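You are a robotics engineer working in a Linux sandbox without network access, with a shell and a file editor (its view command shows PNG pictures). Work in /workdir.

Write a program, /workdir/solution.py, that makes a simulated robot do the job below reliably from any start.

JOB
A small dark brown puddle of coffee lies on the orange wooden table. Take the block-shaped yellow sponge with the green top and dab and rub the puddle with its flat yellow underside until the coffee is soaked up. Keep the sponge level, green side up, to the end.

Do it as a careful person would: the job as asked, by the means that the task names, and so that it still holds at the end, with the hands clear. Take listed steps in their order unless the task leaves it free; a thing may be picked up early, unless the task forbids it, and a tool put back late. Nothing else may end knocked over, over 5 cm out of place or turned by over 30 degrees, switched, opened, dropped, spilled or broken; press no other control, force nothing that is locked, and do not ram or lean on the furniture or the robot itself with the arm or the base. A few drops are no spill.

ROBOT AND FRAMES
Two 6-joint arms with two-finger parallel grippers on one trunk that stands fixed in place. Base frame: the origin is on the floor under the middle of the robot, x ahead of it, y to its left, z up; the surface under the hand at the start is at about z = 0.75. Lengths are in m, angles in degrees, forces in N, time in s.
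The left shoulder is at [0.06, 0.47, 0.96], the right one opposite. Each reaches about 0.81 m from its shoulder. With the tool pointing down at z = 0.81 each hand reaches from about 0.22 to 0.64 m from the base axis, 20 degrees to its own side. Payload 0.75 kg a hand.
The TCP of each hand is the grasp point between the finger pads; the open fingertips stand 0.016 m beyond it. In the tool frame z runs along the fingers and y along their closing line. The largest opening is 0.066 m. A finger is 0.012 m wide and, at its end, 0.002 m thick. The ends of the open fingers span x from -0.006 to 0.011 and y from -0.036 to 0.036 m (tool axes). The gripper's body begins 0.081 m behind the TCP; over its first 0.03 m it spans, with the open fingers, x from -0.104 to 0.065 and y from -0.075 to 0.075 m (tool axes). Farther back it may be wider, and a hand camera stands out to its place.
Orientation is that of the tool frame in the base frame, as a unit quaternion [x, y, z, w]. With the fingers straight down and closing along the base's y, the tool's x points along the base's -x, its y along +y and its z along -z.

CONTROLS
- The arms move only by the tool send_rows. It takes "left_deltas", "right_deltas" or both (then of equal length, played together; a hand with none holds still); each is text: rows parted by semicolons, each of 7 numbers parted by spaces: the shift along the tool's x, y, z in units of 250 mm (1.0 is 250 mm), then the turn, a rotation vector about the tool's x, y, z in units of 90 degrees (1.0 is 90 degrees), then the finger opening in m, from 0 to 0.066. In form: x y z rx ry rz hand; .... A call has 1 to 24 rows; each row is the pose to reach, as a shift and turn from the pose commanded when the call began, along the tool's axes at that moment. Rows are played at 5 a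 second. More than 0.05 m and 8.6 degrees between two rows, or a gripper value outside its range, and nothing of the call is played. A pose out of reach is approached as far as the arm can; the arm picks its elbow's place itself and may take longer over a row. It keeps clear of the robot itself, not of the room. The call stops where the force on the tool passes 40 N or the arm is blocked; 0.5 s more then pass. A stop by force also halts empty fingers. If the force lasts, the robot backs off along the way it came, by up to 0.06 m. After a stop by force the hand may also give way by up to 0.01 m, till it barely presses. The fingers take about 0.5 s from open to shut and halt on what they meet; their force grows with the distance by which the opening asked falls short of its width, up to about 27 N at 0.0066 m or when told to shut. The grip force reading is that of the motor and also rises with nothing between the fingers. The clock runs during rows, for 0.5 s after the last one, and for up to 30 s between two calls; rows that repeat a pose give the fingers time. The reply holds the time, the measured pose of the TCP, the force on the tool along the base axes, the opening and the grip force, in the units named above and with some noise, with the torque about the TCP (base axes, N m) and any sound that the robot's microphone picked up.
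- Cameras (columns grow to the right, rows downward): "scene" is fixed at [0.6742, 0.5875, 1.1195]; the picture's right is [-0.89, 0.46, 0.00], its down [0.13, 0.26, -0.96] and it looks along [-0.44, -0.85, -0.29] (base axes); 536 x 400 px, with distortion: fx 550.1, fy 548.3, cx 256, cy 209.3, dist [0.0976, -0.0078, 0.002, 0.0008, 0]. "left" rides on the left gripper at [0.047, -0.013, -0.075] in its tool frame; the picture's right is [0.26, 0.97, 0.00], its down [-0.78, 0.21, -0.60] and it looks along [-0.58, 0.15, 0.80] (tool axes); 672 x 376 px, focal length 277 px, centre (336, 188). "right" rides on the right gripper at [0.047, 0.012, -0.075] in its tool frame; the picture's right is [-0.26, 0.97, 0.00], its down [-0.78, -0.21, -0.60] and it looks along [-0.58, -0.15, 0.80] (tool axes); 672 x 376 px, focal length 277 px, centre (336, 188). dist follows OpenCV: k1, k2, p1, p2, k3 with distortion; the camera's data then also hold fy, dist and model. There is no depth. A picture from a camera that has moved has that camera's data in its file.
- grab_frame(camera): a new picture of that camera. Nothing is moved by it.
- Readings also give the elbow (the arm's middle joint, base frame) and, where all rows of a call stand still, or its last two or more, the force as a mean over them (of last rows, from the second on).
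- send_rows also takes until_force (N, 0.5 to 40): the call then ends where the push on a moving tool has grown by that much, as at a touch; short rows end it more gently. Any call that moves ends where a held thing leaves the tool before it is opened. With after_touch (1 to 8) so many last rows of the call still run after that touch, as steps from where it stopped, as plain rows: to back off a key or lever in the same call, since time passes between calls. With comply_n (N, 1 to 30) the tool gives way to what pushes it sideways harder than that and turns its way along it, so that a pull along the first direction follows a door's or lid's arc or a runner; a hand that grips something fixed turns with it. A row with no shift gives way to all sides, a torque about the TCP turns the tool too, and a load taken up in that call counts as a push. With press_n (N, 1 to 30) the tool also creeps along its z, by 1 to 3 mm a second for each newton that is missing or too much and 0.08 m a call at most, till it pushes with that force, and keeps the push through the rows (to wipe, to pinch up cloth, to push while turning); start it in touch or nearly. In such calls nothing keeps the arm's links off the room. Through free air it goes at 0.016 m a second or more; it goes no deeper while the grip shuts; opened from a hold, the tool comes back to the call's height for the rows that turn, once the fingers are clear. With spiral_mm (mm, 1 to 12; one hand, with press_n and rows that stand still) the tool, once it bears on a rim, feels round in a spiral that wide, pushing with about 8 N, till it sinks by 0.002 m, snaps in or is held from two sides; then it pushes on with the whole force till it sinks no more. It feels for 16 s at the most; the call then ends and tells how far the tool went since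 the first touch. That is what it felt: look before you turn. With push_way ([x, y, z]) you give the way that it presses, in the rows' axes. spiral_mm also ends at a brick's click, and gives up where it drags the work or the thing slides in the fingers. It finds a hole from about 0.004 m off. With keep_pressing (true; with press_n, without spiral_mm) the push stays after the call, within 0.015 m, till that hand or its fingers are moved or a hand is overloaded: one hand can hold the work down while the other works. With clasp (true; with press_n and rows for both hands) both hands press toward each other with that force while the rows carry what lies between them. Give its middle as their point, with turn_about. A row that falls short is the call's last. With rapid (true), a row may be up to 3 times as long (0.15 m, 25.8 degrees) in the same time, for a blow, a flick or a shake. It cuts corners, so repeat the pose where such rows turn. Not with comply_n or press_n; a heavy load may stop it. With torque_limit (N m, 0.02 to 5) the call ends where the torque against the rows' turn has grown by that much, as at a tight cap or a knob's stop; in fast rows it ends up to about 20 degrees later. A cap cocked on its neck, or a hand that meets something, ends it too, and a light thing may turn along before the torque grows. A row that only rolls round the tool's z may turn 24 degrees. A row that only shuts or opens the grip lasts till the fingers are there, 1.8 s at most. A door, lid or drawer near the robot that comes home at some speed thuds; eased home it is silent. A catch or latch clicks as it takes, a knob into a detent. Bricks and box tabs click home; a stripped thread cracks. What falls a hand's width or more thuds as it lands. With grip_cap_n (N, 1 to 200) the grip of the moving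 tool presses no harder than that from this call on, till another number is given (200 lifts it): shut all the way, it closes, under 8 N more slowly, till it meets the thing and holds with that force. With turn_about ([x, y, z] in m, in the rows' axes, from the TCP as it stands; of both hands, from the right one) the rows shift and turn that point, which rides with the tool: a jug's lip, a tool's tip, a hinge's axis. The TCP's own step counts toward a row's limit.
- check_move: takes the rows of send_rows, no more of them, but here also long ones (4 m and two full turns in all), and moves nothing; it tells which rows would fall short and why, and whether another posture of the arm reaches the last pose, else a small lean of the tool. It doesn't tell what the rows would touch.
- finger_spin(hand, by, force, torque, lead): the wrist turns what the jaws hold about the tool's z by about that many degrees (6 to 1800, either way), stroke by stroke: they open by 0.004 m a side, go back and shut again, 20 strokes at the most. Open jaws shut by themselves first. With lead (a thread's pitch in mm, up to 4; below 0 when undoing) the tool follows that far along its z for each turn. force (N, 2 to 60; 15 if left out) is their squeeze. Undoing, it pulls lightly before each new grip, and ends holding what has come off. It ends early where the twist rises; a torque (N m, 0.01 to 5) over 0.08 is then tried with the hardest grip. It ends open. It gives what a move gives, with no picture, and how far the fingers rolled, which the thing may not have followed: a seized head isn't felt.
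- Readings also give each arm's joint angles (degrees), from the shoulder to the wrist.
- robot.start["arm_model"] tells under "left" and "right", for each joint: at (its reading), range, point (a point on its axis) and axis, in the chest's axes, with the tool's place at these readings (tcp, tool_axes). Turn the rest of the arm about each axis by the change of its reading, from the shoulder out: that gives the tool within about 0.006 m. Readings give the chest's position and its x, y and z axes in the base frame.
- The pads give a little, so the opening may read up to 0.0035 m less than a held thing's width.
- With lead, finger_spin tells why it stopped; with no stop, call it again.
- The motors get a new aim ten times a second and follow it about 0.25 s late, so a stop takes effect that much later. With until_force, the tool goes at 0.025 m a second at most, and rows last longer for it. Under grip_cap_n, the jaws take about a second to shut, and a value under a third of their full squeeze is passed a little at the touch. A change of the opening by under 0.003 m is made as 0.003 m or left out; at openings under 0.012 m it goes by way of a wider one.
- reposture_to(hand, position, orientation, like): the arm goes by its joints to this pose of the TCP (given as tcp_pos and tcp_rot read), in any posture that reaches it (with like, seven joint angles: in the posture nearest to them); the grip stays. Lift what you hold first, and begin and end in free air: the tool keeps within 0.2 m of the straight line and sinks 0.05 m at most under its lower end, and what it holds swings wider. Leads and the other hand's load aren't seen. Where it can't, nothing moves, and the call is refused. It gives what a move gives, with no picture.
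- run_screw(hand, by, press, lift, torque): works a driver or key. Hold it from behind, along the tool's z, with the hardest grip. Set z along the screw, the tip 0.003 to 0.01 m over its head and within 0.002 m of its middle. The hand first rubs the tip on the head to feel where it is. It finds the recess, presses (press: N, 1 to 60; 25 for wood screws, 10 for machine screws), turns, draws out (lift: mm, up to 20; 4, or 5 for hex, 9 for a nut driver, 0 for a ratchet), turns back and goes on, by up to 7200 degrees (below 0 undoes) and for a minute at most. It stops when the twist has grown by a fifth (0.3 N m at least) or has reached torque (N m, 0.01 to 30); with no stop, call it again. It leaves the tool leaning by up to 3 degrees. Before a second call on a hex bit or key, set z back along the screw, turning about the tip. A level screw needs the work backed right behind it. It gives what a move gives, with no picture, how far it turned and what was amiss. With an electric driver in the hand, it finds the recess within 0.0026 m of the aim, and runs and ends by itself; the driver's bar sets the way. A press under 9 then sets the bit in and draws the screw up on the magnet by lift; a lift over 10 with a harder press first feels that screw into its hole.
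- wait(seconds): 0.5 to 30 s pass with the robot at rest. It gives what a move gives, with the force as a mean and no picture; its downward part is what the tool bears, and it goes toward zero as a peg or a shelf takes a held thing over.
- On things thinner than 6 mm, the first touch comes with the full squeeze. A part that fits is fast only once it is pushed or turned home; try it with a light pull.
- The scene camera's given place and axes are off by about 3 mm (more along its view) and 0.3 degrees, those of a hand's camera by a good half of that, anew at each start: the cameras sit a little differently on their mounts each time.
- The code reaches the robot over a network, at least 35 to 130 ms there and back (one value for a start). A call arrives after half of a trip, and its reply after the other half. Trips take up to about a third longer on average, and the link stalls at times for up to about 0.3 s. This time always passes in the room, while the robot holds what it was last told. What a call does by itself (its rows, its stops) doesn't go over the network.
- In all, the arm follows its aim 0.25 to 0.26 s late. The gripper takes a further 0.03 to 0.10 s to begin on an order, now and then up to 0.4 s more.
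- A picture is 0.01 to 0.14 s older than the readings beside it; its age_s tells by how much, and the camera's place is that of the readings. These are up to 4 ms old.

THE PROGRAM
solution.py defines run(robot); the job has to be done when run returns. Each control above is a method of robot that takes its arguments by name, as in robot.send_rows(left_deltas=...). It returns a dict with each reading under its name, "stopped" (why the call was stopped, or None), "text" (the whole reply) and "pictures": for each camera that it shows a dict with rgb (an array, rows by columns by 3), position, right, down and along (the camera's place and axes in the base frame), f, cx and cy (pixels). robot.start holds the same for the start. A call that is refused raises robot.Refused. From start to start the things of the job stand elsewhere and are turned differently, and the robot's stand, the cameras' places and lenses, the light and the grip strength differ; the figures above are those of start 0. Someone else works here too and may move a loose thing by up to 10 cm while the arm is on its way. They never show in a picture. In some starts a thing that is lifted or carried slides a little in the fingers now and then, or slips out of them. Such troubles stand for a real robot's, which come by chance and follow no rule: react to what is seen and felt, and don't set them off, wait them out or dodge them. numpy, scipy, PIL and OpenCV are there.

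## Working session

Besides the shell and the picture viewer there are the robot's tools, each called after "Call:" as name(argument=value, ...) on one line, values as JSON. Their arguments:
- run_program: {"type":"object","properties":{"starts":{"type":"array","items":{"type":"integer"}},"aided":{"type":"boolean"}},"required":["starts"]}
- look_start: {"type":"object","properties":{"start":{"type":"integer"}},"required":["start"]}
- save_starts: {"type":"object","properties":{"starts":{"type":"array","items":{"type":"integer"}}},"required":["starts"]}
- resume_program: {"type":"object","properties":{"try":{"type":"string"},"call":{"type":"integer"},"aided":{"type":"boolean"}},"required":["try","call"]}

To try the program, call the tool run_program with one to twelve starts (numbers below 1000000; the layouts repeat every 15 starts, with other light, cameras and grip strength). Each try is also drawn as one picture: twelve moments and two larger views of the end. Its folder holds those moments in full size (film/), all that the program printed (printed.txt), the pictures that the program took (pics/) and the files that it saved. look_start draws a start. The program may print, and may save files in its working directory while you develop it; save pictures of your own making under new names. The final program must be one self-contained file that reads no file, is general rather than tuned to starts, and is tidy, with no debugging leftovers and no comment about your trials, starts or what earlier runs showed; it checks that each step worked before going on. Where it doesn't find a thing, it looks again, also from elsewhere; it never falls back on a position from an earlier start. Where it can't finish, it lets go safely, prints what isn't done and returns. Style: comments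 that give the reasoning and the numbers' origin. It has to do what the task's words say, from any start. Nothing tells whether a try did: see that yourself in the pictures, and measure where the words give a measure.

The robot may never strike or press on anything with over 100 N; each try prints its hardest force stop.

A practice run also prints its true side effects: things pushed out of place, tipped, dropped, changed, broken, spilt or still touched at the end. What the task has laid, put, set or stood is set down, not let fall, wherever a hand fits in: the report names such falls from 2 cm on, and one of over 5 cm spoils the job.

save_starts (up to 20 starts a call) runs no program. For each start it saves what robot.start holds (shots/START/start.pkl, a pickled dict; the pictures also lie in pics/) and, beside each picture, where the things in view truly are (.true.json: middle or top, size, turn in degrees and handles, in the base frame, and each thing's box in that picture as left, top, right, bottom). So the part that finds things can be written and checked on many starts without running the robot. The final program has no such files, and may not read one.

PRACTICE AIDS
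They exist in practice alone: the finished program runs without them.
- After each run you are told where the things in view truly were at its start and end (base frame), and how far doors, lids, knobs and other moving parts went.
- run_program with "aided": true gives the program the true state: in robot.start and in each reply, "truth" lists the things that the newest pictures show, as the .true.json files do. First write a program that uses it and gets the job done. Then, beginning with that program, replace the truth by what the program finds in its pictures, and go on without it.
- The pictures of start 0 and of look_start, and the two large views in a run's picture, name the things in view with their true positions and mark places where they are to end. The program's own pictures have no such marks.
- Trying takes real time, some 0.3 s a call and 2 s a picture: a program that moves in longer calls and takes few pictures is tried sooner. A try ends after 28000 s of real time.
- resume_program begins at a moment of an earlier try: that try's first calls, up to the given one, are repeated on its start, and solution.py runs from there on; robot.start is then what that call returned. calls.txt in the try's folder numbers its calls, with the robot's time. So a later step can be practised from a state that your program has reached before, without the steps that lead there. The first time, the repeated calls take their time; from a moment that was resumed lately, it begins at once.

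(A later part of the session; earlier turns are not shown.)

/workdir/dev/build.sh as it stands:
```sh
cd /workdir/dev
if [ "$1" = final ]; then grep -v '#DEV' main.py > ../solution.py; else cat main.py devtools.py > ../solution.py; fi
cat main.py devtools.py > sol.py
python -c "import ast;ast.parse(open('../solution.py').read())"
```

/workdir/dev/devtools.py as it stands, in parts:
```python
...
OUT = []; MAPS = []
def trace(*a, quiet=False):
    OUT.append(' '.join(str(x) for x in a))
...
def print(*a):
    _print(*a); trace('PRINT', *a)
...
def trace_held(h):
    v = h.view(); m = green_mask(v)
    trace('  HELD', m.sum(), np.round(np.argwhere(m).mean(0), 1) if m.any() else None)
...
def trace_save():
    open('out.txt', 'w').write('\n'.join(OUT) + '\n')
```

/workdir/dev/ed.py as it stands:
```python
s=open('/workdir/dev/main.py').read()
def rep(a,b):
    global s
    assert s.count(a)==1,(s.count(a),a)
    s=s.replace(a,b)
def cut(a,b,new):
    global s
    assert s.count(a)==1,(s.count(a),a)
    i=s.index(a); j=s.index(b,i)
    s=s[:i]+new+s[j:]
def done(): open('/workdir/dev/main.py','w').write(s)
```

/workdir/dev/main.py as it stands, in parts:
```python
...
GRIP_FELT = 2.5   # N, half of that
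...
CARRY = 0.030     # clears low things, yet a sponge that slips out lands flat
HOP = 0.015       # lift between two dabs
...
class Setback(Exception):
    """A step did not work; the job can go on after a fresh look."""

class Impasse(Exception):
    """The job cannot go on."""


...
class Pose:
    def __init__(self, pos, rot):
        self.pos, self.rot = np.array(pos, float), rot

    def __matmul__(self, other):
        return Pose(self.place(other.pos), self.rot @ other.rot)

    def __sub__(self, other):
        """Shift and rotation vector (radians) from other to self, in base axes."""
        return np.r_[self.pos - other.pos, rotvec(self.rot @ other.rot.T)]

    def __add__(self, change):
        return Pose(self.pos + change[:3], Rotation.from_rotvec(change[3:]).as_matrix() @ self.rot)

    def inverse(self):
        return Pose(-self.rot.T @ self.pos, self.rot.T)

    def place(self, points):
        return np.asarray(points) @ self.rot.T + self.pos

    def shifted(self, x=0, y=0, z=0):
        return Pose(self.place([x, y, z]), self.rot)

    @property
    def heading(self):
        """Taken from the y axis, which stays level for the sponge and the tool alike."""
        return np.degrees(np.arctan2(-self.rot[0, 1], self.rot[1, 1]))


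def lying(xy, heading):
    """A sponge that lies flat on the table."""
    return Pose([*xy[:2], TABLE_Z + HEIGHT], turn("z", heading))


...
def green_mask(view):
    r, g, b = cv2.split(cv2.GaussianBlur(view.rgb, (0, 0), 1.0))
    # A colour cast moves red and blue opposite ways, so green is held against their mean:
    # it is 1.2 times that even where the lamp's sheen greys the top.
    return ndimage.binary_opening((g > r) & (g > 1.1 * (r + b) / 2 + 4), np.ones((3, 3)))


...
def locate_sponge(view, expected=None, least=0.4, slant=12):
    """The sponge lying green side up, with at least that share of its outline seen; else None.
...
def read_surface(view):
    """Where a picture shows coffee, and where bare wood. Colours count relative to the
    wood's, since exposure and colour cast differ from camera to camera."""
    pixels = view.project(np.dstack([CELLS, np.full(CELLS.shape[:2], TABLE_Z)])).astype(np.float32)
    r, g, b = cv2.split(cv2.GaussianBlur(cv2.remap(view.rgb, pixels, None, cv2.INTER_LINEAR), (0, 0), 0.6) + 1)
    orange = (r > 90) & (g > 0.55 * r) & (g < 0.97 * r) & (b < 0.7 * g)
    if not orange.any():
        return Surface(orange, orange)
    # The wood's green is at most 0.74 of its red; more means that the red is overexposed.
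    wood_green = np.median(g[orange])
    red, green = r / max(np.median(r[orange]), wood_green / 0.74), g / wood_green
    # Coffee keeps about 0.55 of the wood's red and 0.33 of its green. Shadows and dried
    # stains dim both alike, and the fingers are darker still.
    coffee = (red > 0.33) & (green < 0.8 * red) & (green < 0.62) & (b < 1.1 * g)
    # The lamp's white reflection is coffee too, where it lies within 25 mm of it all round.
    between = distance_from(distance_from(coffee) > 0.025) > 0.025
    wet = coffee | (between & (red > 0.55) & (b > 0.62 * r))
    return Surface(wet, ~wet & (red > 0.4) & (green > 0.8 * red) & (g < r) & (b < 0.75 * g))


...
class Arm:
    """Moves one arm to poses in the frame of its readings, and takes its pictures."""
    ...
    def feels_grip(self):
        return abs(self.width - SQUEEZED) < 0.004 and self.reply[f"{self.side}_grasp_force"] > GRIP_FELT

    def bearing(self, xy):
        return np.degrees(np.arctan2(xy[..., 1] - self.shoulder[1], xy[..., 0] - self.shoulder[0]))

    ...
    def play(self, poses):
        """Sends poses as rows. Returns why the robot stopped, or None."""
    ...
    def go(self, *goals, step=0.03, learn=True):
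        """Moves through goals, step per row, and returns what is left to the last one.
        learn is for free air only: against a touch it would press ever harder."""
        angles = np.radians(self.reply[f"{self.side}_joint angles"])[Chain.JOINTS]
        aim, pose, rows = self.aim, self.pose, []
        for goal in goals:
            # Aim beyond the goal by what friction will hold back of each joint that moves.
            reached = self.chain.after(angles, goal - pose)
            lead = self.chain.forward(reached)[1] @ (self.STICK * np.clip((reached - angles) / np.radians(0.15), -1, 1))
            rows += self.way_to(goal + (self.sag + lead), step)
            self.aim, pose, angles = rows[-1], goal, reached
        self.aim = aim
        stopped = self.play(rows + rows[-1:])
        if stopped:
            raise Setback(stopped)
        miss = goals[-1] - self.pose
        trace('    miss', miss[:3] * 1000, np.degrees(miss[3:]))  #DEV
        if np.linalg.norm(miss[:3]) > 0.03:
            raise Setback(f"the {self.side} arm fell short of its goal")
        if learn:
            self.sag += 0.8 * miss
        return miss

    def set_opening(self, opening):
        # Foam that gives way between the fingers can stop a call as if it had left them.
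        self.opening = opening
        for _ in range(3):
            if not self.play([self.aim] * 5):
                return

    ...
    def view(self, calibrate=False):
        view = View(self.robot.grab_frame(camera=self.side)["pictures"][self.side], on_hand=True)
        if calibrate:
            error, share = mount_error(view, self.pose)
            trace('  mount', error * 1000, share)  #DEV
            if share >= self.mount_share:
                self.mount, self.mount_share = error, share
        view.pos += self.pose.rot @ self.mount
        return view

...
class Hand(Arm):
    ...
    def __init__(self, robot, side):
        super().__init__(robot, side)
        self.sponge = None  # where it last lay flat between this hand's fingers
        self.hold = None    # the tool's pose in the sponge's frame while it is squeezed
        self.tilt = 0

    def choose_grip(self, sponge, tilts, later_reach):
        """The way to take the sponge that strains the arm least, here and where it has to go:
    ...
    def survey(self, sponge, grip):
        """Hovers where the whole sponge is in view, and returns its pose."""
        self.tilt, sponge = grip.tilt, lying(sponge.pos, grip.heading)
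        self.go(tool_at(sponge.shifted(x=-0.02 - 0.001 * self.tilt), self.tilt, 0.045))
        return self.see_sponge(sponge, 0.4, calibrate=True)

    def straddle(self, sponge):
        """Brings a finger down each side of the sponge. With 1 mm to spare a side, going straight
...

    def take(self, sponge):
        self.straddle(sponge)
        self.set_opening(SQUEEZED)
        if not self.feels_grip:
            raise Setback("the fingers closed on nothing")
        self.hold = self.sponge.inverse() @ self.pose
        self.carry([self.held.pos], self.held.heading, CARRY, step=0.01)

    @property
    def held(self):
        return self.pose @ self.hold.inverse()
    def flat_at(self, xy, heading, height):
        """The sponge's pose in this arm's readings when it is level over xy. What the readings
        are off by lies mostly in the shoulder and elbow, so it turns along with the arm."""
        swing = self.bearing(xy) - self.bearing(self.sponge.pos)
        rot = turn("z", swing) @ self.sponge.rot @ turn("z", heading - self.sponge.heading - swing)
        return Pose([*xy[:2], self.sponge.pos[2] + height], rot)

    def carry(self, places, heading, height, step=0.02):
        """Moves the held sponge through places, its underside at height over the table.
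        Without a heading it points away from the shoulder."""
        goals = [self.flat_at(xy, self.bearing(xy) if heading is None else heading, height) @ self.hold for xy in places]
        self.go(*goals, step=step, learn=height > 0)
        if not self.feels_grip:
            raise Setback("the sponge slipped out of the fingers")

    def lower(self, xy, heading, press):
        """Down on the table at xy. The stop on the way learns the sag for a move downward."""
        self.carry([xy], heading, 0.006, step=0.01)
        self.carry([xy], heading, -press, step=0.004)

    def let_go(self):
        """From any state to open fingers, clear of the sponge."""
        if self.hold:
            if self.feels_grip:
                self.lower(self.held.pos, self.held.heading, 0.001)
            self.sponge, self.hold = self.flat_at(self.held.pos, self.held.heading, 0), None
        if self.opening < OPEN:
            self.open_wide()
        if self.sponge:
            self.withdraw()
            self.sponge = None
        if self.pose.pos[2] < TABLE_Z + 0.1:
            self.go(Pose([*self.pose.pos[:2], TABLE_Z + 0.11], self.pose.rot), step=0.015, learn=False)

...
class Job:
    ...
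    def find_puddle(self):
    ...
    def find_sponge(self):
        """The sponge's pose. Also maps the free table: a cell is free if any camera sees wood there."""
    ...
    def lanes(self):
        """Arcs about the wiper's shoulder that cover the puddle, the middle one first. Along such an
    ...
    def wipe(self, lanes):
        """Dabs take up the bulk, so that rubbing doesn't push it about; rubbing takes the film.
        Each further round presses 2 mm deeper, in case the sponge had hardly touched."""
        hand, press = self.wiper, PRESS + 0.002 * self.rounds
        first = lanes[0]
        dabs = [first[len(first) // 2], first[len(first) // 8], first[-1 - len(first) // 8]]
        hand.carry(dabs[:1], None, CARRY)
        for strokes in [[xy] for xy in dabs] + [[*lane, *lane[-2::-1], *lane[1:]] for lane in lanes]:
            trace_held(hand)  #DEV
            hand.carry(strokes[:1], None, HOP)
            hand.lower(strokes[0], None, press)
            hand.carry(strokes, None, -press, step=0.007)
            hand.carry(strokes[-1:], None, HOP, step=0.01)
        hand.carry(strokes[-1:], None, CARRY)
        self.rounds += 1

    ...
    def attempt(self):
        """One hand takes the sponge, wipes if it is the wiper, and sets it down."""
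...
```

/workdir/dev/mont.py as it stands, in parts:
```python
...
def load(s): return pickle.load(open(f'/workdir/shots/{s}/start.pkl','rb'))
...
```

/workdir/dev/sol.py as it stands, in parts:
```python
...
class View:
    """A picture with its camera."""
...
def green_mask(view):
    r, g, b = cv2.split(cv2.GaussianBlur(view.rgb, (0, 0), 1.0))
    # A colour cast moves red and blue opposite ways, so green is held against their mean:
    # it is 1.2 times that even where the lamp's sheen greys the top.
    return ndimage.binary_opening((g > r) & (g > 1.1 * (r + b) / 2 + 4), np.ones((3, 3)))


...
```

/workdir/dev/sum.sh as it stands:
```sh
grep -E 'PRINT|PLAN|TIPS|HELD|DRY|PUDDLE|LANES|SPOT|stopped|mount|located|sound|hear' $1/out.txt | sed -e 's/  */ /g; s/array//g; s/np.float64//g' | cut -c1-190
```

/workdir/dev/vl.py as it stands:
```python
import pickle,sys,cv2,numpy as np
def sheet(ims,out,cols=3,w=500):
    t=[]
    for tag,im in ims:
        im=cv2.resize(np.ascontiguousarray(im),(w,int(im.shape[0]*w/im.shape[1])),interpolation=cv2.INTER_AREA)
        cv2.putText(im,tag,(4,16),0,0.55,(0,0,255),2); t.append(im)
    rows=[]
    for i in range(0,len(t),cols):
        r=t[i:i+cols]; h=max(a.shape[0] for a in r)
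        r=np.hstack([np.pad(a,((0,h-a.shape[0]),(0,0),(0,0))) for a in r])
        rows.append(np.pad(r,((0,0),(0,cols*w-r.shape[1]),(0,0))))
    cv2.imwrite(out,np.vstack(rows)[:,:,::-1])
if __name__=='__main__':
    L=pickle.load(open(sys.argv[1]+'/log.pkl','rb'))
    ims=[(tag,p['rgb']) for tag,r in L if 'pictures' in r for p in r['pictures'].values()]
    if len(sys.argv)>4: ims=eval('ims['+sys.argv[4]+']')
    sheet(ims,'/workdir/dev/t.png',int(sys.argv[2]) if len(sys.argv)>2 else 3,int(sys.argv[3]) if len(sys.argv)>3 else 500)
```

View /workdir/dev/t.png

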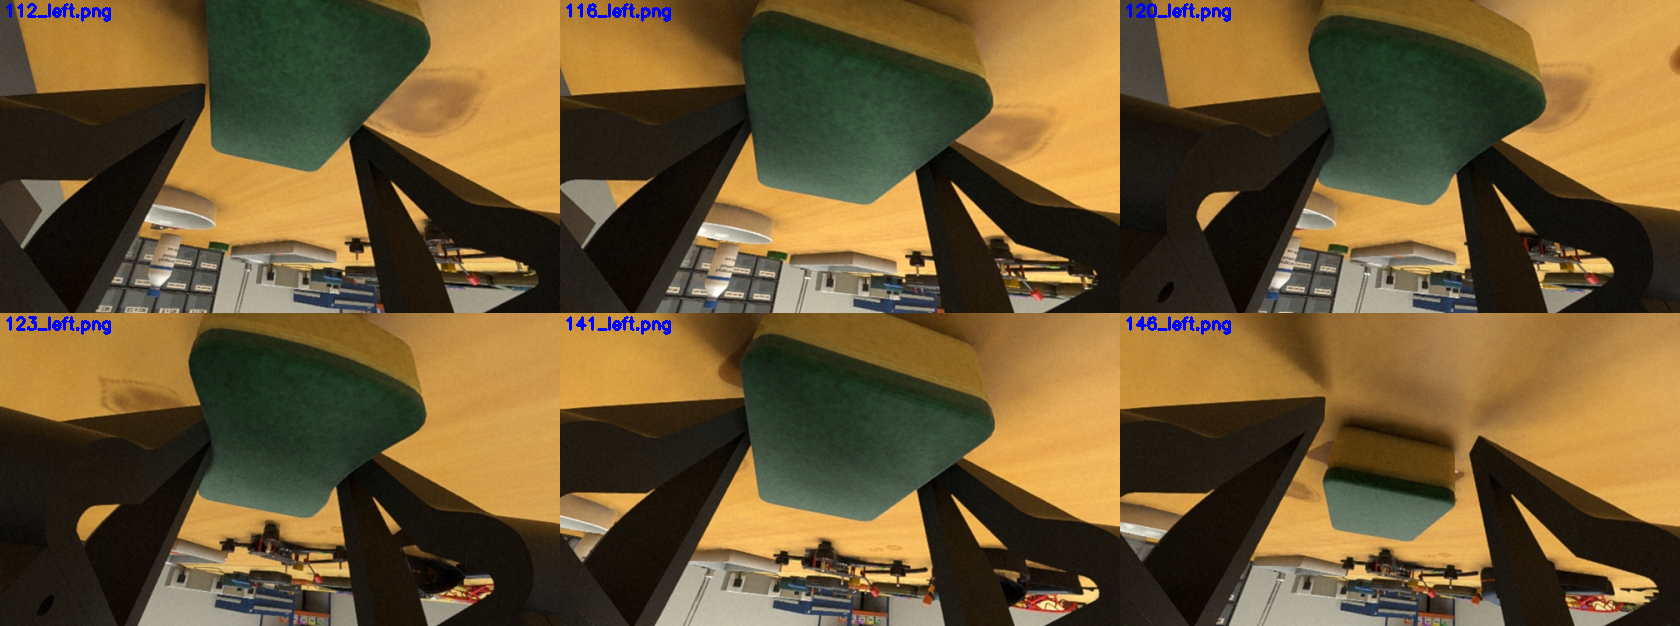

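```bash
cd /workdir/dev; python - <<'E'
import sol,glob,json,re
from sol import *
from vl import sheet
from PIL import Image
def pic(f):
    d=json.load(open(f[:-4]+'.json')); d['rgb']=np.array(Image.open(f).convert('RGB')); return View(d,True)
run='../runs/012_start11'
areas=[int(l.split()[1]) for l in open(run+'/out.txt') if 'HELD' in l]
ims=[]
for f in sorted(glob.glob(run+'/pics/*left.png')):
    v=pic(f); m=green_mask(v)
    if any(abs(m.sum()-a)<=3 for a in areas):
        im=v.rgb.astype(np.uint8).copy(); cv2.drawContours(im,cv2.findContours(m.astype(np.uint8),cv2.RETR_LIST,cv2.CHAIN_APPROX_NONE)[0],-1,(255,0,255),1)
        ims.append((f.split('/')[-1],im))
sheet(ims[:6],'t.png',3,560)
E
grep -v 'fit\|cand\|mount\|located' ../runs/012_start11/out.txt | sed -e 's/  */ /g; s/array//g; s/np.float64//g; s/; the commanded.*//' | awk '/PLAN left/{p=1} p' | grep -v '^ miss' | awk '/w=0.04/{q=1} q' | head -14 | cut -c1-150
```

```text
L t=77.4 p=[ 0.327 -0.059 0.774] F=[-2.2, 3.4, 1.0] w=0.0459 g=5.1 q=[62, 51, 0, 66, 6, 47, -4] stopped in row 2 (left hand): the held thing left the 
L t=79.1 p=[ 0.327 -0.059 0.774] F=[-1.2, 2.4, 0.0] w=0.0459 g=6.0 q=[62, 51, 0, 66, 6, 47, -4] 
L t=81.1 p=[ 0.327 -0.06 0.811] F=[-0.5, 1.4, -7.6] w=0.0458 g=4.8 q=[62, 47, 0, 66, 5, 51, -4] 
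 HELD 52041 [125.3 382.9]
L t=83.8 p=[0.393 0.07 0.808] F=[12.6, -14.8, -6.2] w=0.0458 g=5.5 q=[48, 34, 0, 91, 8, 38, -6] 
 HELD 44031 [115. 354.]
L t=85.2 p=[0.396 0.071 0.79 ] F=[-10.5, 11.5, 4.3] w=0.0458 g=4.9 q=[48, 37, 0, 91, 7, 36, -6] 
L t=86.4 p=[0.397 0.072 0.78 ] F=[-8.6, 10.9, 4.8] w=0.0458 g=5.9 q=[48, 38, 0, 91, 6, 35, -5] 
L t=88.3 p=[0.398 0.07 0.773] F=[3.7, -3.6, 7.9] w=0.0461 g=5.2 q=[48, 39, 0, 91, 7, 33, -6] 
L t=89.3 p=[0.398 0.071 0.773] F=[-6.7, 9.3, 6.0] w=0.0461 g=5.6 q=[48, 39, 0, 91, 7, 34, -6] 
L t=91.2 p=[0.397 0.071 0.791] F=[0.6, -0.8, -9.2] w=0.0458 g=5.8 q=[48, 37, 0, 91, 7, 36, -5] 
 HELD 43437 [114.5 354.1]
L t=92.8 p=[0.365 0.051 0.787] F=[-5.3, 9.4, 4.5] w=0.0458 g=5.2 q=[53, 37, 0, 91, 6, 37, -4] 
L t=93.9 p=[0.366 0.047 0.781] F=[-9.1, 10.1, 5.1] w=0.0458 g=5.7 q=[52, 38, 0, 91, 7, 35, -6] 
```

View /workdir/dev/t.png

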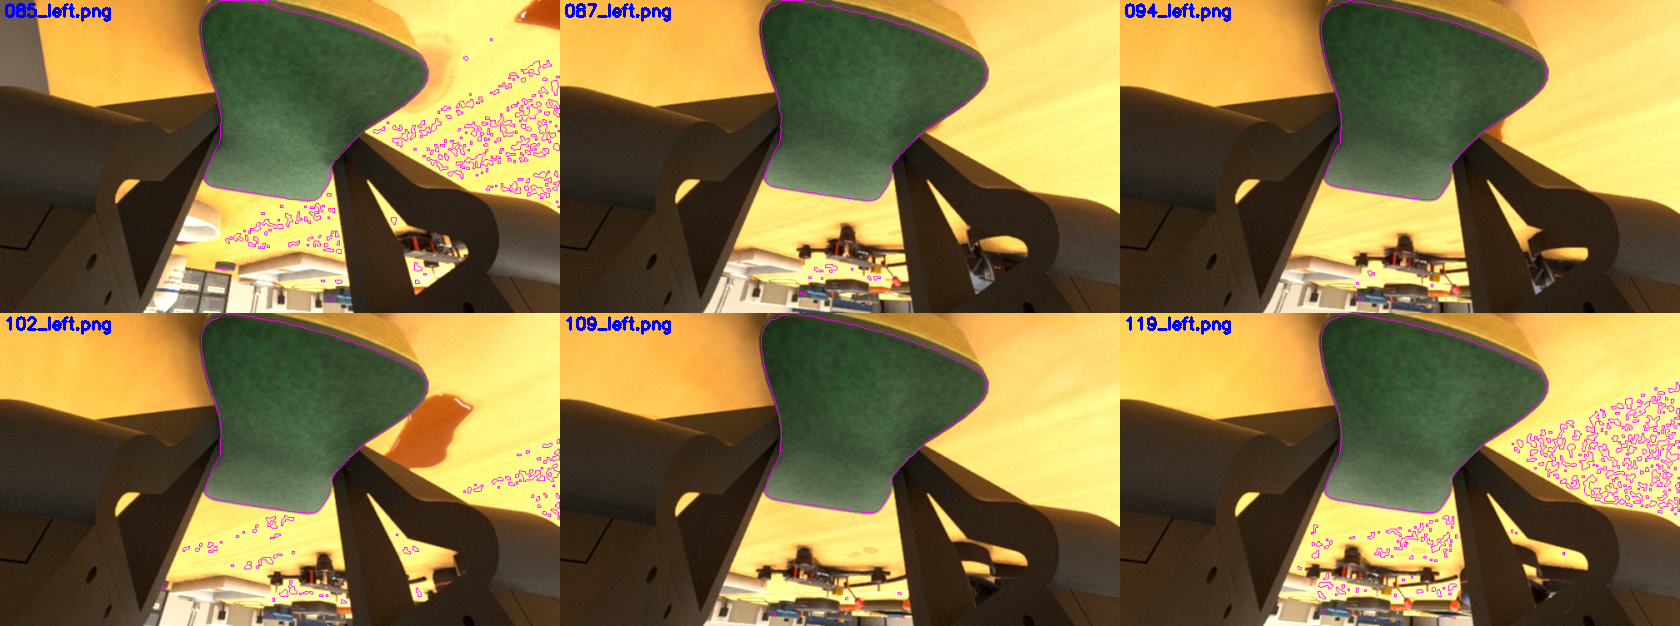

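```bash
cd /workdir/dev; python - <<'E'
from ed import *
import ed
rep('''class Impasse(Exception):''','''class LostTouch(Setback):
    """The robot stopped a move because it lost touch with what it holds."""


class Impasse(Exception):''')
rep('''    # it is 1.2 times that even where the lamp's sheen greys the top.
    return ndimage.binary_opening((g > r) & (g > 1.1 * (r + b) / 2 + 4), np.ones((3, 3)))''',
'''    # it is 1.2 times that even where the lamp's sheen greys the top. Overexposed wood
    # would pass too, were it not for its full red.
    return ndimage.binary_opening((g > r) & (g > 1.1 * (r + b) / 2 + 4) & (r < 220), np.ones((3, 3)))''')
rep('(g < r) & (b < 0.75 * g))','(g < 1.02 * r) & (b < 0.75 * g))')
rep('return abs(self.width - SQUEEZED) < 0.004 and','return self.width < SQUEEZED + 0.005 and')
rep('''            raise Setback(stopped)
''','''            raise (LostTouch if "left the tool" in stopped else Setback)(stopped)
''')
rep('''        view = View(self.robot.grab_frame(camera=self.side)["pictures"][self.side], on_hand=True)
''','''        self.reply = self.robot.grab_frame(camera=self.side)
        view = View(self.reply["pictures"][self.side], on_hand=True)
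''')
rep('''        self.sponge = None  # where it last lay flat between this hand's fingers
        self.hold = None    # the tool's pose in the sponge's frame while it is squeezed
''','''        self.sponge = None   # where it last lay flat between this hand's fingers
        self.hold = None     # the tool's pose in the sponge's frame while it is squeezed
        self.outline = None  # and its green top in the hand's picture
''')
cut('''    def take(self''','''    @property
    def held''','''    def take(self, sponge):
        self.straddle(sponge)
        self.set_opening(SQUEEZED)
        self.outline = green_mask(self.view())
        if not self.feels_grip:
            raise Setback("the fingers closed on nothing")
        self.hold = self.sponge.inverse() @ self.pose
        self.carry([self.held.pos], self.held.heading, CARRY, step=0.01)

''')
cut('''    def carry(self''','''    def lower(self''','''    def check_hold(self, look):
        """Whether the sponge is still felt and, with look, sits in the fingers as it did."""
        outline = green_mask(self.view()) if look else self.outline
        if not self.feels_grip:
            raise Setback("the sponge slipped out of the fingers")
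        if look: trace('  HELD', outline.sum(), round((outline & self.outline).sum() / (outline | self.outline).sum(), 2))  #DEV
        # The outlines overlap by over 0.9 in a firm hold; 0.75 is a slide of about 10 mm.
        if (outline & self.outline).sum() < 0.75 * (outline | self.outline).sum():
            # It may hang lower by up to DEPTH. Reckoning with half of that, it can be
            # set down without a fall or a hard push.
            self.outline, self.hold = outline, self.hold + np.r_[0, 0, DEPTH / 2, 0, 0, 0]
            raise Setback("the sponge has slid in the fingers")

    def carry(self, places, heading, height, step=0.02):
        """Moves the held sponge through places, its underside at height over the table.
        Without a heading it points away from the shoulder."""
        for _ in range(10):
            goals = [self.flat_at(xy, self.bearing(xy) if heading is None else heading, height) for xy in places]
            try:
                self.go(*(goal @ self.hold for goal in goals), step=step, learn=height > 0)
            except LostTouch:
                # With foam this also comes while it is still held: look, and if so go on from here.
                self.check_hold(look=True)
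                places = places[np.argmin([np.linalg.norm(goal.pos - self.held.pos) for goal in goals]):]
            else:
                self.check_hold(look=height >= HOP)
                return
        raise Setback("the hold on the sponge is unsteady")

''')
rep('''    def let_go(self):
        """From any state''','''    def rub(self, strokes, press):
        """Down on the table, along each stroke (a list of places), and up. With one place, it is a dab."""
        self.carry(strokes[0][:1], None, HOP)
        self.lower(strokes[0][0], None, press)
        for stroke in strokes:
            self.carry(stroke, None, -press, step=0.007)
        self.carry(strokes[-1][-1:], None, HOP, step=0.01)

    def let_go(self):
        """From any state''')
cut('''        for strokes in [[xy] for xy in dabs]''','''        self.rounds += 1''','''        for xy in dabs:
            hand.rub([[xy]], press)
        for lane in lanes:
            hand.rub([lane, lane[::-1], lane], press)
        hand.carry(lanes[-1][-1:], None, CARRY)
''')
ed.s=ed.s.replace('        trace_held(hand)  #DEV\n','')
ed.done()
E
cat > e10.py <<'E'

def run(robot):
    global DEPTH, SQUEEZED, GRIP_FELT
    job = Job(robot)
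    seed = int(robot.start['left_tcp_pos'][0] * 1e4)
    plain = Arm.set_opening
    def ramp(self, opening):
        if opening < 0.055:
            for w in (0.061, 0.056):
                self.opening = w; self.play([self.aim] * 2)
        plain(self, opening)
    try:
        job.find_puddle()
        job.attempt()
        hand = job.wiper
        variants = [(0.022, 0.046), (0.018, 0.046), (0.022, 0.051), (0.018, 0.051)]
        for k in range(8):
            DEPTH, SQUEEZED = variants[(k + seed) % 4]; GRIP_FELT = 1.5
            Arm.set_opening = ramp if k >= 4 else plain
            try:
                sponge = job.find_sponge() if k == 0 else sponge
                grip = hand.choose_grip(sponge, (25,), lambda t: 0)
                sponge = hand.survey(sponge, grip)
                n0 = len(OUT)
                hand.take(sponge)
                n1 = len(OUT)
                lane = job.lanes()[0]
                hand.carry(lane[4:5], None, CARRY)
                for xy in (lane[4], lane[1], lane[7]): hand.rub([[xy]], 0.007)
                hand.rub([lane, lane[::-1]], 0.007)
                hand.carry([np.array([0.36, -0.03])], None, CARRY)
                hand.let_go()
                T = [l for l in OUT[n0:] if 'TIPS' in l]; i = len([l for l in OUT[n0:n1] if 'TIPS' in l])
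                z = lambda l: np.mean([float(p.split(']')[0].split()[2]) for p in l.split('[')[1:3]]).round(1)
                g = [float(l.split(' g=')[1].split()[0]) for l in OUT[n1:] if ' g=' in l and float(l.split(' w=')[1].split()[0]) < 0.055]
                trace('CYCLE', DEPTH, SQUEEZED, 'ramp' if k >= 4 else 'plain', 'close', sum('stopped' in l for l in OUT[n0:n1]), 'wipe', sum('stopped' in l for l in OUT[n1:]),
                      'z', z(T[i - 1]), z(T[i]), 'looks', len(T) - i, 'g', min(g), max(g), 'iou', min(float(l.split()[2]) for l in OUT[n0:] if 'HELD' in l))
                sponge = locate_sponge(hand.view(), None, 0.3) or job.find_sponge()
                sponge = lying(sponge.pos, sponge.heading)
            except Setback as why:
                print('Setback', DEPTH, SQUEEZED, why)
                job.let_go(); sponge = job.find_sponge()
    finally:
        trace_save()
E
sh build.sh; python t1.py | tail -5; cat main.py devtools.py e10.py > ../solution.py; python -c "import ast;ast.parse(open('../solution.py').read())"
```

```text
Traceback (most recent call last):
  File "/workdir/dev/t1.py", line 18, in <module>
    sh=best_shift(p,sc); p=np.roll(p,sh,(0,1)); p|=sc.wet&(distance_from(p)<0.015)
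       ^^^^^^^^^^
NameError: name 'best_shift' is not defined
```

Call:
run_program(starts=[17,19,2,24,11])

```text
start 17: the program crashed; ended at 6 s after 4 calls; force stops 0; side effects: none; picture: runs/016_start17/film.png
truly, at the start (base frame, m): sponge middle [0.394, -0.216, 0.766]; cleaning dish middle [0.34, -0.38, 0.763], turned -180.0 degrees; pliers middle [0.372, -0.53, 0.758], turned -100.0 degrees; front left bare motor middle [0.663, -0.292, 0.771], turned to 0.0 degrees (shut 0.0, open 360.0); toothbrush middle [0.28, -0.53, 0.758], turned -85.0 degrees; anticlockwise spare propeller middle [0.7, -0.526, 0.758], turned -90.0 degrees; bare quadcopter middle [0.716, -0.188, 0.78], turned -162.0 degrees; propeller tray middle [0.7, -0.58, 0.765], turned -180.0 degrees; alcohol bottle middle [0.44, -0.75, 0.824], turned 150.0 degrees; rear left bare motor middle [0.806, -0.246, 0.771], turned to 0.0 degrees (shut 0.0, open 360.0); third head strap link middle [0.67, 0.061, 0.762], turned to -0.0 degrees (shut -60.0, open 60.0); clockwise spare propeller middle [0.7, -0.666, 0.758], turned -90.0 degrees; insulating tape middle [0.58, -0.73, 0.759], turned 180.0 degrees; second head strap link middle [0.683, 0.032, 0.762], turned to -0.0 degrees (shut -60.0, open 60.0); fourth head strap link middle [0.691, 0.087, 0.762], turned to -0.0 degrees (shut -60.0, open 60.0)
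truly, at the end (base frame, m): sponge middle [0.394, -0.216, 0.766]; cleaning dish middle [0.34, -0.38, 0.763], turned -180.0 degrees; toothbrush middle [0.28, -0.53, 0.758], turned -85.0 degrees; pliers middle [0.372, -0.53, 0.758], turned -100.0 degrees; front right bare motor middle [0.612, -0.134, 0.771], turned to -0.0 degrees (shut 0.0, open 360.0); front left bare motor middle [0.663, -0.292, 0.771], turned to 0.0 degrees (shut 0.0, open 360.0)
truly, parts that move: front left bare motor turns from 0 (shut) to 360 (open) degrees: 0 at the start, 0 to 0 on the way, 0 at the end; rear left bare motor turns from 0 (shut) to 360 (open) degrees: 0 at the start, 0 to 0 on the way, 0 at the end; third head strap link turns from -60 (shut) to 60 (open) degrees: -0 at the start, -0 to -0 on the way, -0 at the end; second head strap link turns from -60 (shut) to 60 (open) degrees: -0 at the start, -0 to -0 on the way, -0 at the end; fourth head strap link turns from -60 (shut) to 60 (open) degrees: -0 at the start, -0 to -0 on the way, -0 at the end; front right bare motor turns from 0 (shut) to 360 (open) degrees: -0 at the start, -0 to -0 on the way, -0 at the end
Traceback (most recent call last):
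  File "solution.py", line 997, in run
    job.find_puddle()
    ~~~~~~~~~~~~~~~^^
  File "solution.py", line 775, in find_puddle
    for views in self.look_around():
                 ~~~~~~~~~~~~~~~~^^
  File "solution.py", line 763, in look_around
    yield [self.scene()] + [hand.view() for hand in self.hands]
                            ~~~~~~~~~^^
  File "solution.py", line 528, in view
    view.pos += self.pose.rot @ self.mount
                ^^^^^^^^^
  File "solution.py", line 435, in pose
    return Pose(self.reply[f"{self.side}_tcp_pos"],
                ~~~~~~~~~~^^^^^^^^^^^^^^^^^^^^^^^^
KeyError: 'left_tcp_pos'

start 19: the program crashed; ended at 5 s after 4 calls; force stops 0; side effects: none; picture: runs/016_start19/film.png
truly, at the start (base frame, m): sponge middle [0.388, -0.082, 0.766]; cleaning dish middle [0.34, -0.33, 0.763], turned 180.0 degrees; front right bare motor middle [0.612, -0.084, 0.771], turned to -0.0 degrees (shut 0.0, open 360.0); third head strap link middle [0.67, 0.11, 0.762], turned to -0.0 degrees (shut -60.0, open 60.0); fourth head strap link middle [0.691, 0.136, 0.762], turned to -0.0 degrees (shut -60.0, open 60.0); second head strap link middle [0.683, 0.081, 0.762], turned to -0.0 degrees (shut -60.0, open 60.0); pliers middle [0.372, -0.48, 0.758], turned -100.0 degrees; toothbrush middle [0.28, -0.48, 0.758], turned -85.0 degrees; spiral cable wrap middle [0.708, 0.098, 0.756], turned 112.0 degrees; front left bare motor middle [0.663, -0.242, 0.771], turned to 0.0 degrees (shut 0.0, open 360.0); fifth head strap link middle [0.726, 0.143, 0.762], turned to -0.0 degrees (shut -60.0, open 60.0); first head strap link middle [0.709, 0.066, 0.762], turned to -0.0 degrees (shut -60.0, open 60.0)
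truly, at the end (base frame, m): sponge middle [0.388, -0.082, 0.766]; cleaning dish middle [0.34, -0.33, 0.763], turned 180.0 degrees; front left bare motor middle [0.663, -0.242, 0.771], turned to 0.0 degrees (shut 0.0, open 360.0); front right bare motor middle [0.612, -0.084, 0.771], turned to -0.0 degrees (shut 0.0, open 360.0)
truly, parts that move: front right bare motor turns from 0 (shut) to 360 (open) degrees: -0 at the start, -0 to -0 on the way, -0 at the end; third head strap link turns from -60 (shut) to 60 (open) degrees: -0 at the start, -0 to -0 on the way, -0 at the end; fourth head strap link turns from -60 (shut) to 60 (open) degrees: -0 at the start, -0 to -0 on the way, -0 at the end; second head strap link turns from -60 (shut) to 60 (open) degrees: -0 at the start, -0 to -0 on the way, -0 at the end; front left bare motor turns from 0 (shut) to 360 (open) degrees: 0 at the start, 0 to 0 on the way, 0 at the end; fifth head strap link turns from -60 (shut) to 60 (open) degrees: -0 at the start, -0 to -0 on the way, -0 at the end; first head strap link turns from -60 (shut) to 60 (open) degrees: -0 at the start, -0 to -0 on the way, -0 at the end
Traceback (most recent call last):
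  File "solution.py", line 997, in run
    job.find_puddle()
    ~~~~~~~~~~~~~~~^^
  File "solution.py", line 775, in find_puddle
    for views in self.look_around():
                 ~~~~~~~~~~~~~~~~^^
  File "solution.py", line 763, in look_around
    yield [self.scene()] + [hand.view() for hand in self.hands]
                            ~~~~~~~~~^^
  File "solution.py", line 528, in view
    view.pos += self.pose.rot @ self.mount
                ^^^^^^^^^
  File "solution.py", line 435, in pose
    return Pose(self.reply[f"{self.side}_tcp_pos"],
                ~~~~~~~~~~^^^^^^^^^^^^^^^^^^^^^^^^
KeyError: 'left_tcp_pos'

start 2: the program crashed; ended at 5 s after 4 calls; force stops 0; side effects: none; picture: runs/016_start2/film.png
truly, at the start (base frame, m): sponge middle [0.394, -0.216, 0.766]; cleaning dish middle [0.34, -0.38, 0.763], turned -180.0 degrees; front right bare motor middle [0.612, -0.134, 0.771], turned to -0.0 degrees (shut 0.0, open 360.0); front left bare motor middle [0.663, -0.292, 0.771], turned to 0.0 degrees (shut 0.0, open 360.0); pliers middle [0.372, -0.53, 0.758], turned -100.0 degrees; bare quadcopter middle [0.716, -0.188, 0.78], turned -162.0 degrees; toothbrush middle [0.28, -0.53, 0.758], turned -85.0 degrees; third head strap link middle [0.67, 0.061, 0.762], turned to -0.0 degrees (shut -60.0, open 60.0); second head strap link middle [0.683, 0.032, 0.762], turned to -0.0 degrees (shut -60.0, open 60.0); fourth head strap link middle [0.691, 0.087, 0.762], turned to -0.0 degrees (shut -60.0, open 60.0); spiral cable wrap middle [0.708, 0.048, 0.756], turned 112.0 degrees; rear right bare motor middle [0.754, -0.087, 0.771], turned to -0.0 degrees (shut 0.0, open 360.0); first head strap link middle [0.709, 0.016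, 0.762], turned to -0.0 degrees (shut -60.0, open 60.0)
truly, at the end (base frame, m): sponge middle [0.394, -0.216, 0.766]; cleaning dish middle [0.34, -0.38, 0.763], turned -180.0 degrees; toothbrush middle [0.28, -0.53, 0.758], turned -85.0 degrees; pliers middle [0.372, -0.53, 0.758], turned -100.0 degrees; front right bare motor middle [0.612, -0.134, 0.771], turned to -0.0 degrees (shut 0.0, open 360.0); front left bare motor middle [0.663, -0.292, 0.771], turned to 0.0 degrees (shut 0.0, open 360.0)
truly, parts that move: front right bare motor turns from 0 (shut) to 360 (open) degrees: -0 at the start, -0 to -0 on the way, -0 at the end; front left bare motor turns from 0 (shut) to 360 (open) degrees: 0 at the start, 0 to 0 on the way, 0 at the end; third head strap link turns from -60 (shut) to 60 (open) degrees: -0 at the start, -0 to -0 on the way, -0 at the end; second head strap link turns from -60 (shut) to 60 (open) degrees: -0 at the start, -0 to -0 on the way, -0 at the end; fourth head strap link turns from -60 (shut) to 60 (open) degrees: -0 at the start, -0 to -0 on the way, -0 at the end; rear right bare motor turns from 0 (shut) to 360 (open) degrees: -0 at the start, -0 to -0 on the way, -0 at the end; first head strap link turns from -60 (shut) to 60 (open) degrees: -0 at the start, -0 to -0 on the way, -0 at the end
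Traceback (most recent call last):
  File "solution.py", line 997, in run
    job.find_puddle()
    ~~~~~~~~~~~~~~~^^
  File "solution.py", line 775, in find_puddle
    for views in self.look_around():
                 ~~~~~~~~~~~~~~~~^^
  File "solution.py", line 763, in look_around
    yield [self.scene()] + [hand.view() for hand in self.hands]
                            ~~~~~~~~~^^
  File "solution.py", line 528, in view
    view.pos += self.pose.rot @ self.mount
                ^^^^^^^^^
  File "solution.py", line 435, in pose
    return Pose(self.reply[f"{self.side}_tcp_pos"],
                ~~~~~~~~~~^^^^^^^^^^^^^^^^^^^^^^^^
KeyError: 'left_tcp_pos'

start 24: the program crashed; ended at 5 s after 4 calls; force stops 0; side effects: none; picture: runs/016_start24/film.png
truly, at the start (base frame, m): sponge middle [0.335, -0.162, 0.766]; cleaning dish middle [0.34, -0.38, 0.763], turned 180.0 degrees; front right bare motor middle [0.612, -0.134, 0.771], turned to -0.0 degrees (shut 0.0, open 360.0); pliers middle [0.372, -0.53, 0.758], turned -100.0 degrees; front left bare motor middle [0.663, -0.292, 0.771], turned to 0.0 degrees (shut 0.0, open 360.0); toothbrush middle [0.28, -0.53, 0.758], turned -85.0 degrees; third head strap link middle [0.67, 0.06, 0.762], turned to -0.0 degrees (shut -60.0, open 60.0); bare quadcopter middle [0.715, -0.188, 0.78], turned -162.0 degrees; second head strap link middle [0.683, 0.031, 0.762], turned to -0.0 degrees (shut -60.0, open 60.0); fourth head strap link middle [0.691, 0.086, 0.762], turned to -0.0 degrees (shut -60.0, open 60.0); first head strap link middle [0.709, 0.016, 0.762], turned to -0.0 degrees (shut -60.0, open 60.0); spiral cable wrap middle [0.708, 0.048, 0.756], turned 112.0 degrees; fifth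 head strap link middle [0.726, 0.093, 0.762], turned to -0.0 degrees (shut -60.0, open 60.0); anticlockwise spare propeller middle [0.7, -0.526, 0.758], turned -90.0 degrees
truly, at the end (base frame, m): sponge middle [0.335, -0.162, 0.766]; cleaning dish middle [0.34, -0.38, 0.763], turned 180.0 degrees; toothbrush middle [0.28, -0.53, 0.758], turned -85.0 degrees; front right bare motor middle [0.612, -0.134, 0.771], turned to -0.0 degrees (shut 0.0, open 360.0); front left bare motor middle [0.663, -0.292, 0.771], turned to 0.0 degrees (shut 0.0, open 360.0)
truly, parts that move: front right bare motor turns from 0 (shut) to 360 (open) degrees: -0 at the start, -0 to -0 on the way, -0 at the end; front left bare motor turns from 0 (shut) to 360 (open) degrees: 0 at the start, 0 to 0 on the way, 0 at the end; third head strap link turns from -60 (shut) to 60 (open) degrees: -0 at the start, -0 to -0 on the way, -0 at the end; second head strap link turns from -60 (shut) to 60 (open) degrees: -0 at the start, -0 to -0 on the way, -0 at the end; fourth head strap link turns from -60 (shut) to 60 (open) degrees: -0 at the start, -0 to -0 on the way, -0 at the end; first head strap link turns from -60 (shut) to 60 (open) degrees: -0 at the start, -0 to -0 on the way, -0 at the end; fifth head strap link turns from -60 (shut) to 60 (open) degrees: -0 at the start, -0 to -0 on the way, -0 at the end
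Traceback (most recent call last):
  File "solution.py", line 997, in run
    job.find_puddle()
    ~~~~~~~~~~~~~~~^^
  File "solution.py", line 775, in find_puddle
    for views in self.look_around():
                 ~~~~~~~~~~~~~~~~^^
  File "solution.py", line 763, in look_around
    yield [self.scene()] + [hand.view() for hand in self.hands]
                            ~~~~~~~~~^^
  File "solution.py", line 528, in view
    view.pos += self.pose.rot @ self.mount
                ^^^^^^^^^
  File "solution.py", line 435, in pose
    return Pose(self.reply[f"{self.side}_tcp_pos"],
                ~~~~~~~~~~^^^^^^^^^^^^^^^^^^^^^^^^
KeyError: 'left_tcp_pos'

start 11: the program crashed; ended at 6 s after 4 calls; force stops 0; side effects: none; picture: runs/016_start11/film.png
truly, at the start (base frame, m): sponge middle [0.374, -0.104, 0.766]; cleaning dish middle [0.34, -0.38, 0.763], turned 180.0 degrees; front right bare motor middle [0.612, -0.134, 0.771], turned to -0.0 degrees (shut 0.0, open 360.0); third head strap link middle [0.67, 0.06, 0.762], turned to -0.0 degrees (shut -60.0, open 60.0); second head strap link middle [0.683, 0.031, 0.762], turned to -0.0 degrees (shut -60.0, open 60.0); fourth head strap link middle [0.691, 0.086, 0.762], turned to -0.0 degrees (shut -60.0, open 60.0)
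truly, at the end (base frame, m): sponge middle [0.374, -0.104, 0.766]; cleaning dish middle [0.34, -0.38, 0.763], turned 180.0 degrees; toothbrush middle [0.28, -0.53, 0.758], turned -85.0 degrees; pliers middle [0.372, -0.53, 0.758], turned -100.0 degrees; front right bare motor middle [0.612, -0.134, 0.771], turned to -0.0 degrees (shut 0.0, open 360.0); front left bare motor middle [0.663, -0.292, 0.771], turned to 0.0 degrees (shut 0.0, open 360.0)
truly, parts that move: front right bare motor turns from 0 (shut) to 360 (open) degrees: -0 at the start, -0 to -0 on the way, -0 at the end; third head strap link turns from -60 (shut) to 60 (open) degrees: -0 at the start, -0 to -0 on the way, -0 at the end; second head strap link turns from -60 (shut) to 60 (open) degrees: -0 at the start, -0 to -0 on the way, -0 at the end; fourth head strap link turns from -60 (shut) to 60 (open) degrees: -0 at the start, -0 to -0 on the way, -0 at the end; front left bare motor turns from 0 (shut) to 360 (open) degrees: 0 at the start, 0 to 0 on the way, 0 at the end
Traceback (most recent call last):
  File "solution.py", line 997, in run
    job.find_puddle()
    ~~~~~~~~~~~~~~~^^
  File "solution.py", line 775, in find_puddle
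    for views in self.look_around():
                 ~~~~~~~~~~~~~~~~^^
  File "solution.py", line 763, in look_around
    yield [self.scene()] + [hand.view() for hand in self.hands]
                            ~~~~~~~~~^^
  File "solution.py", line 528, in view
    view.pos += self.pose.rot @ self.mount
                ^^^^^^^^^
  File "solution.py", line 435, in pose
    return Pose(self.reply[f"{self.side}_tcp_pos"],
                ~~~~~~~~~~^^^^^^^^^^^^^^^^^^^^^^^^
KeyError: 'left_tcp_pos'
```

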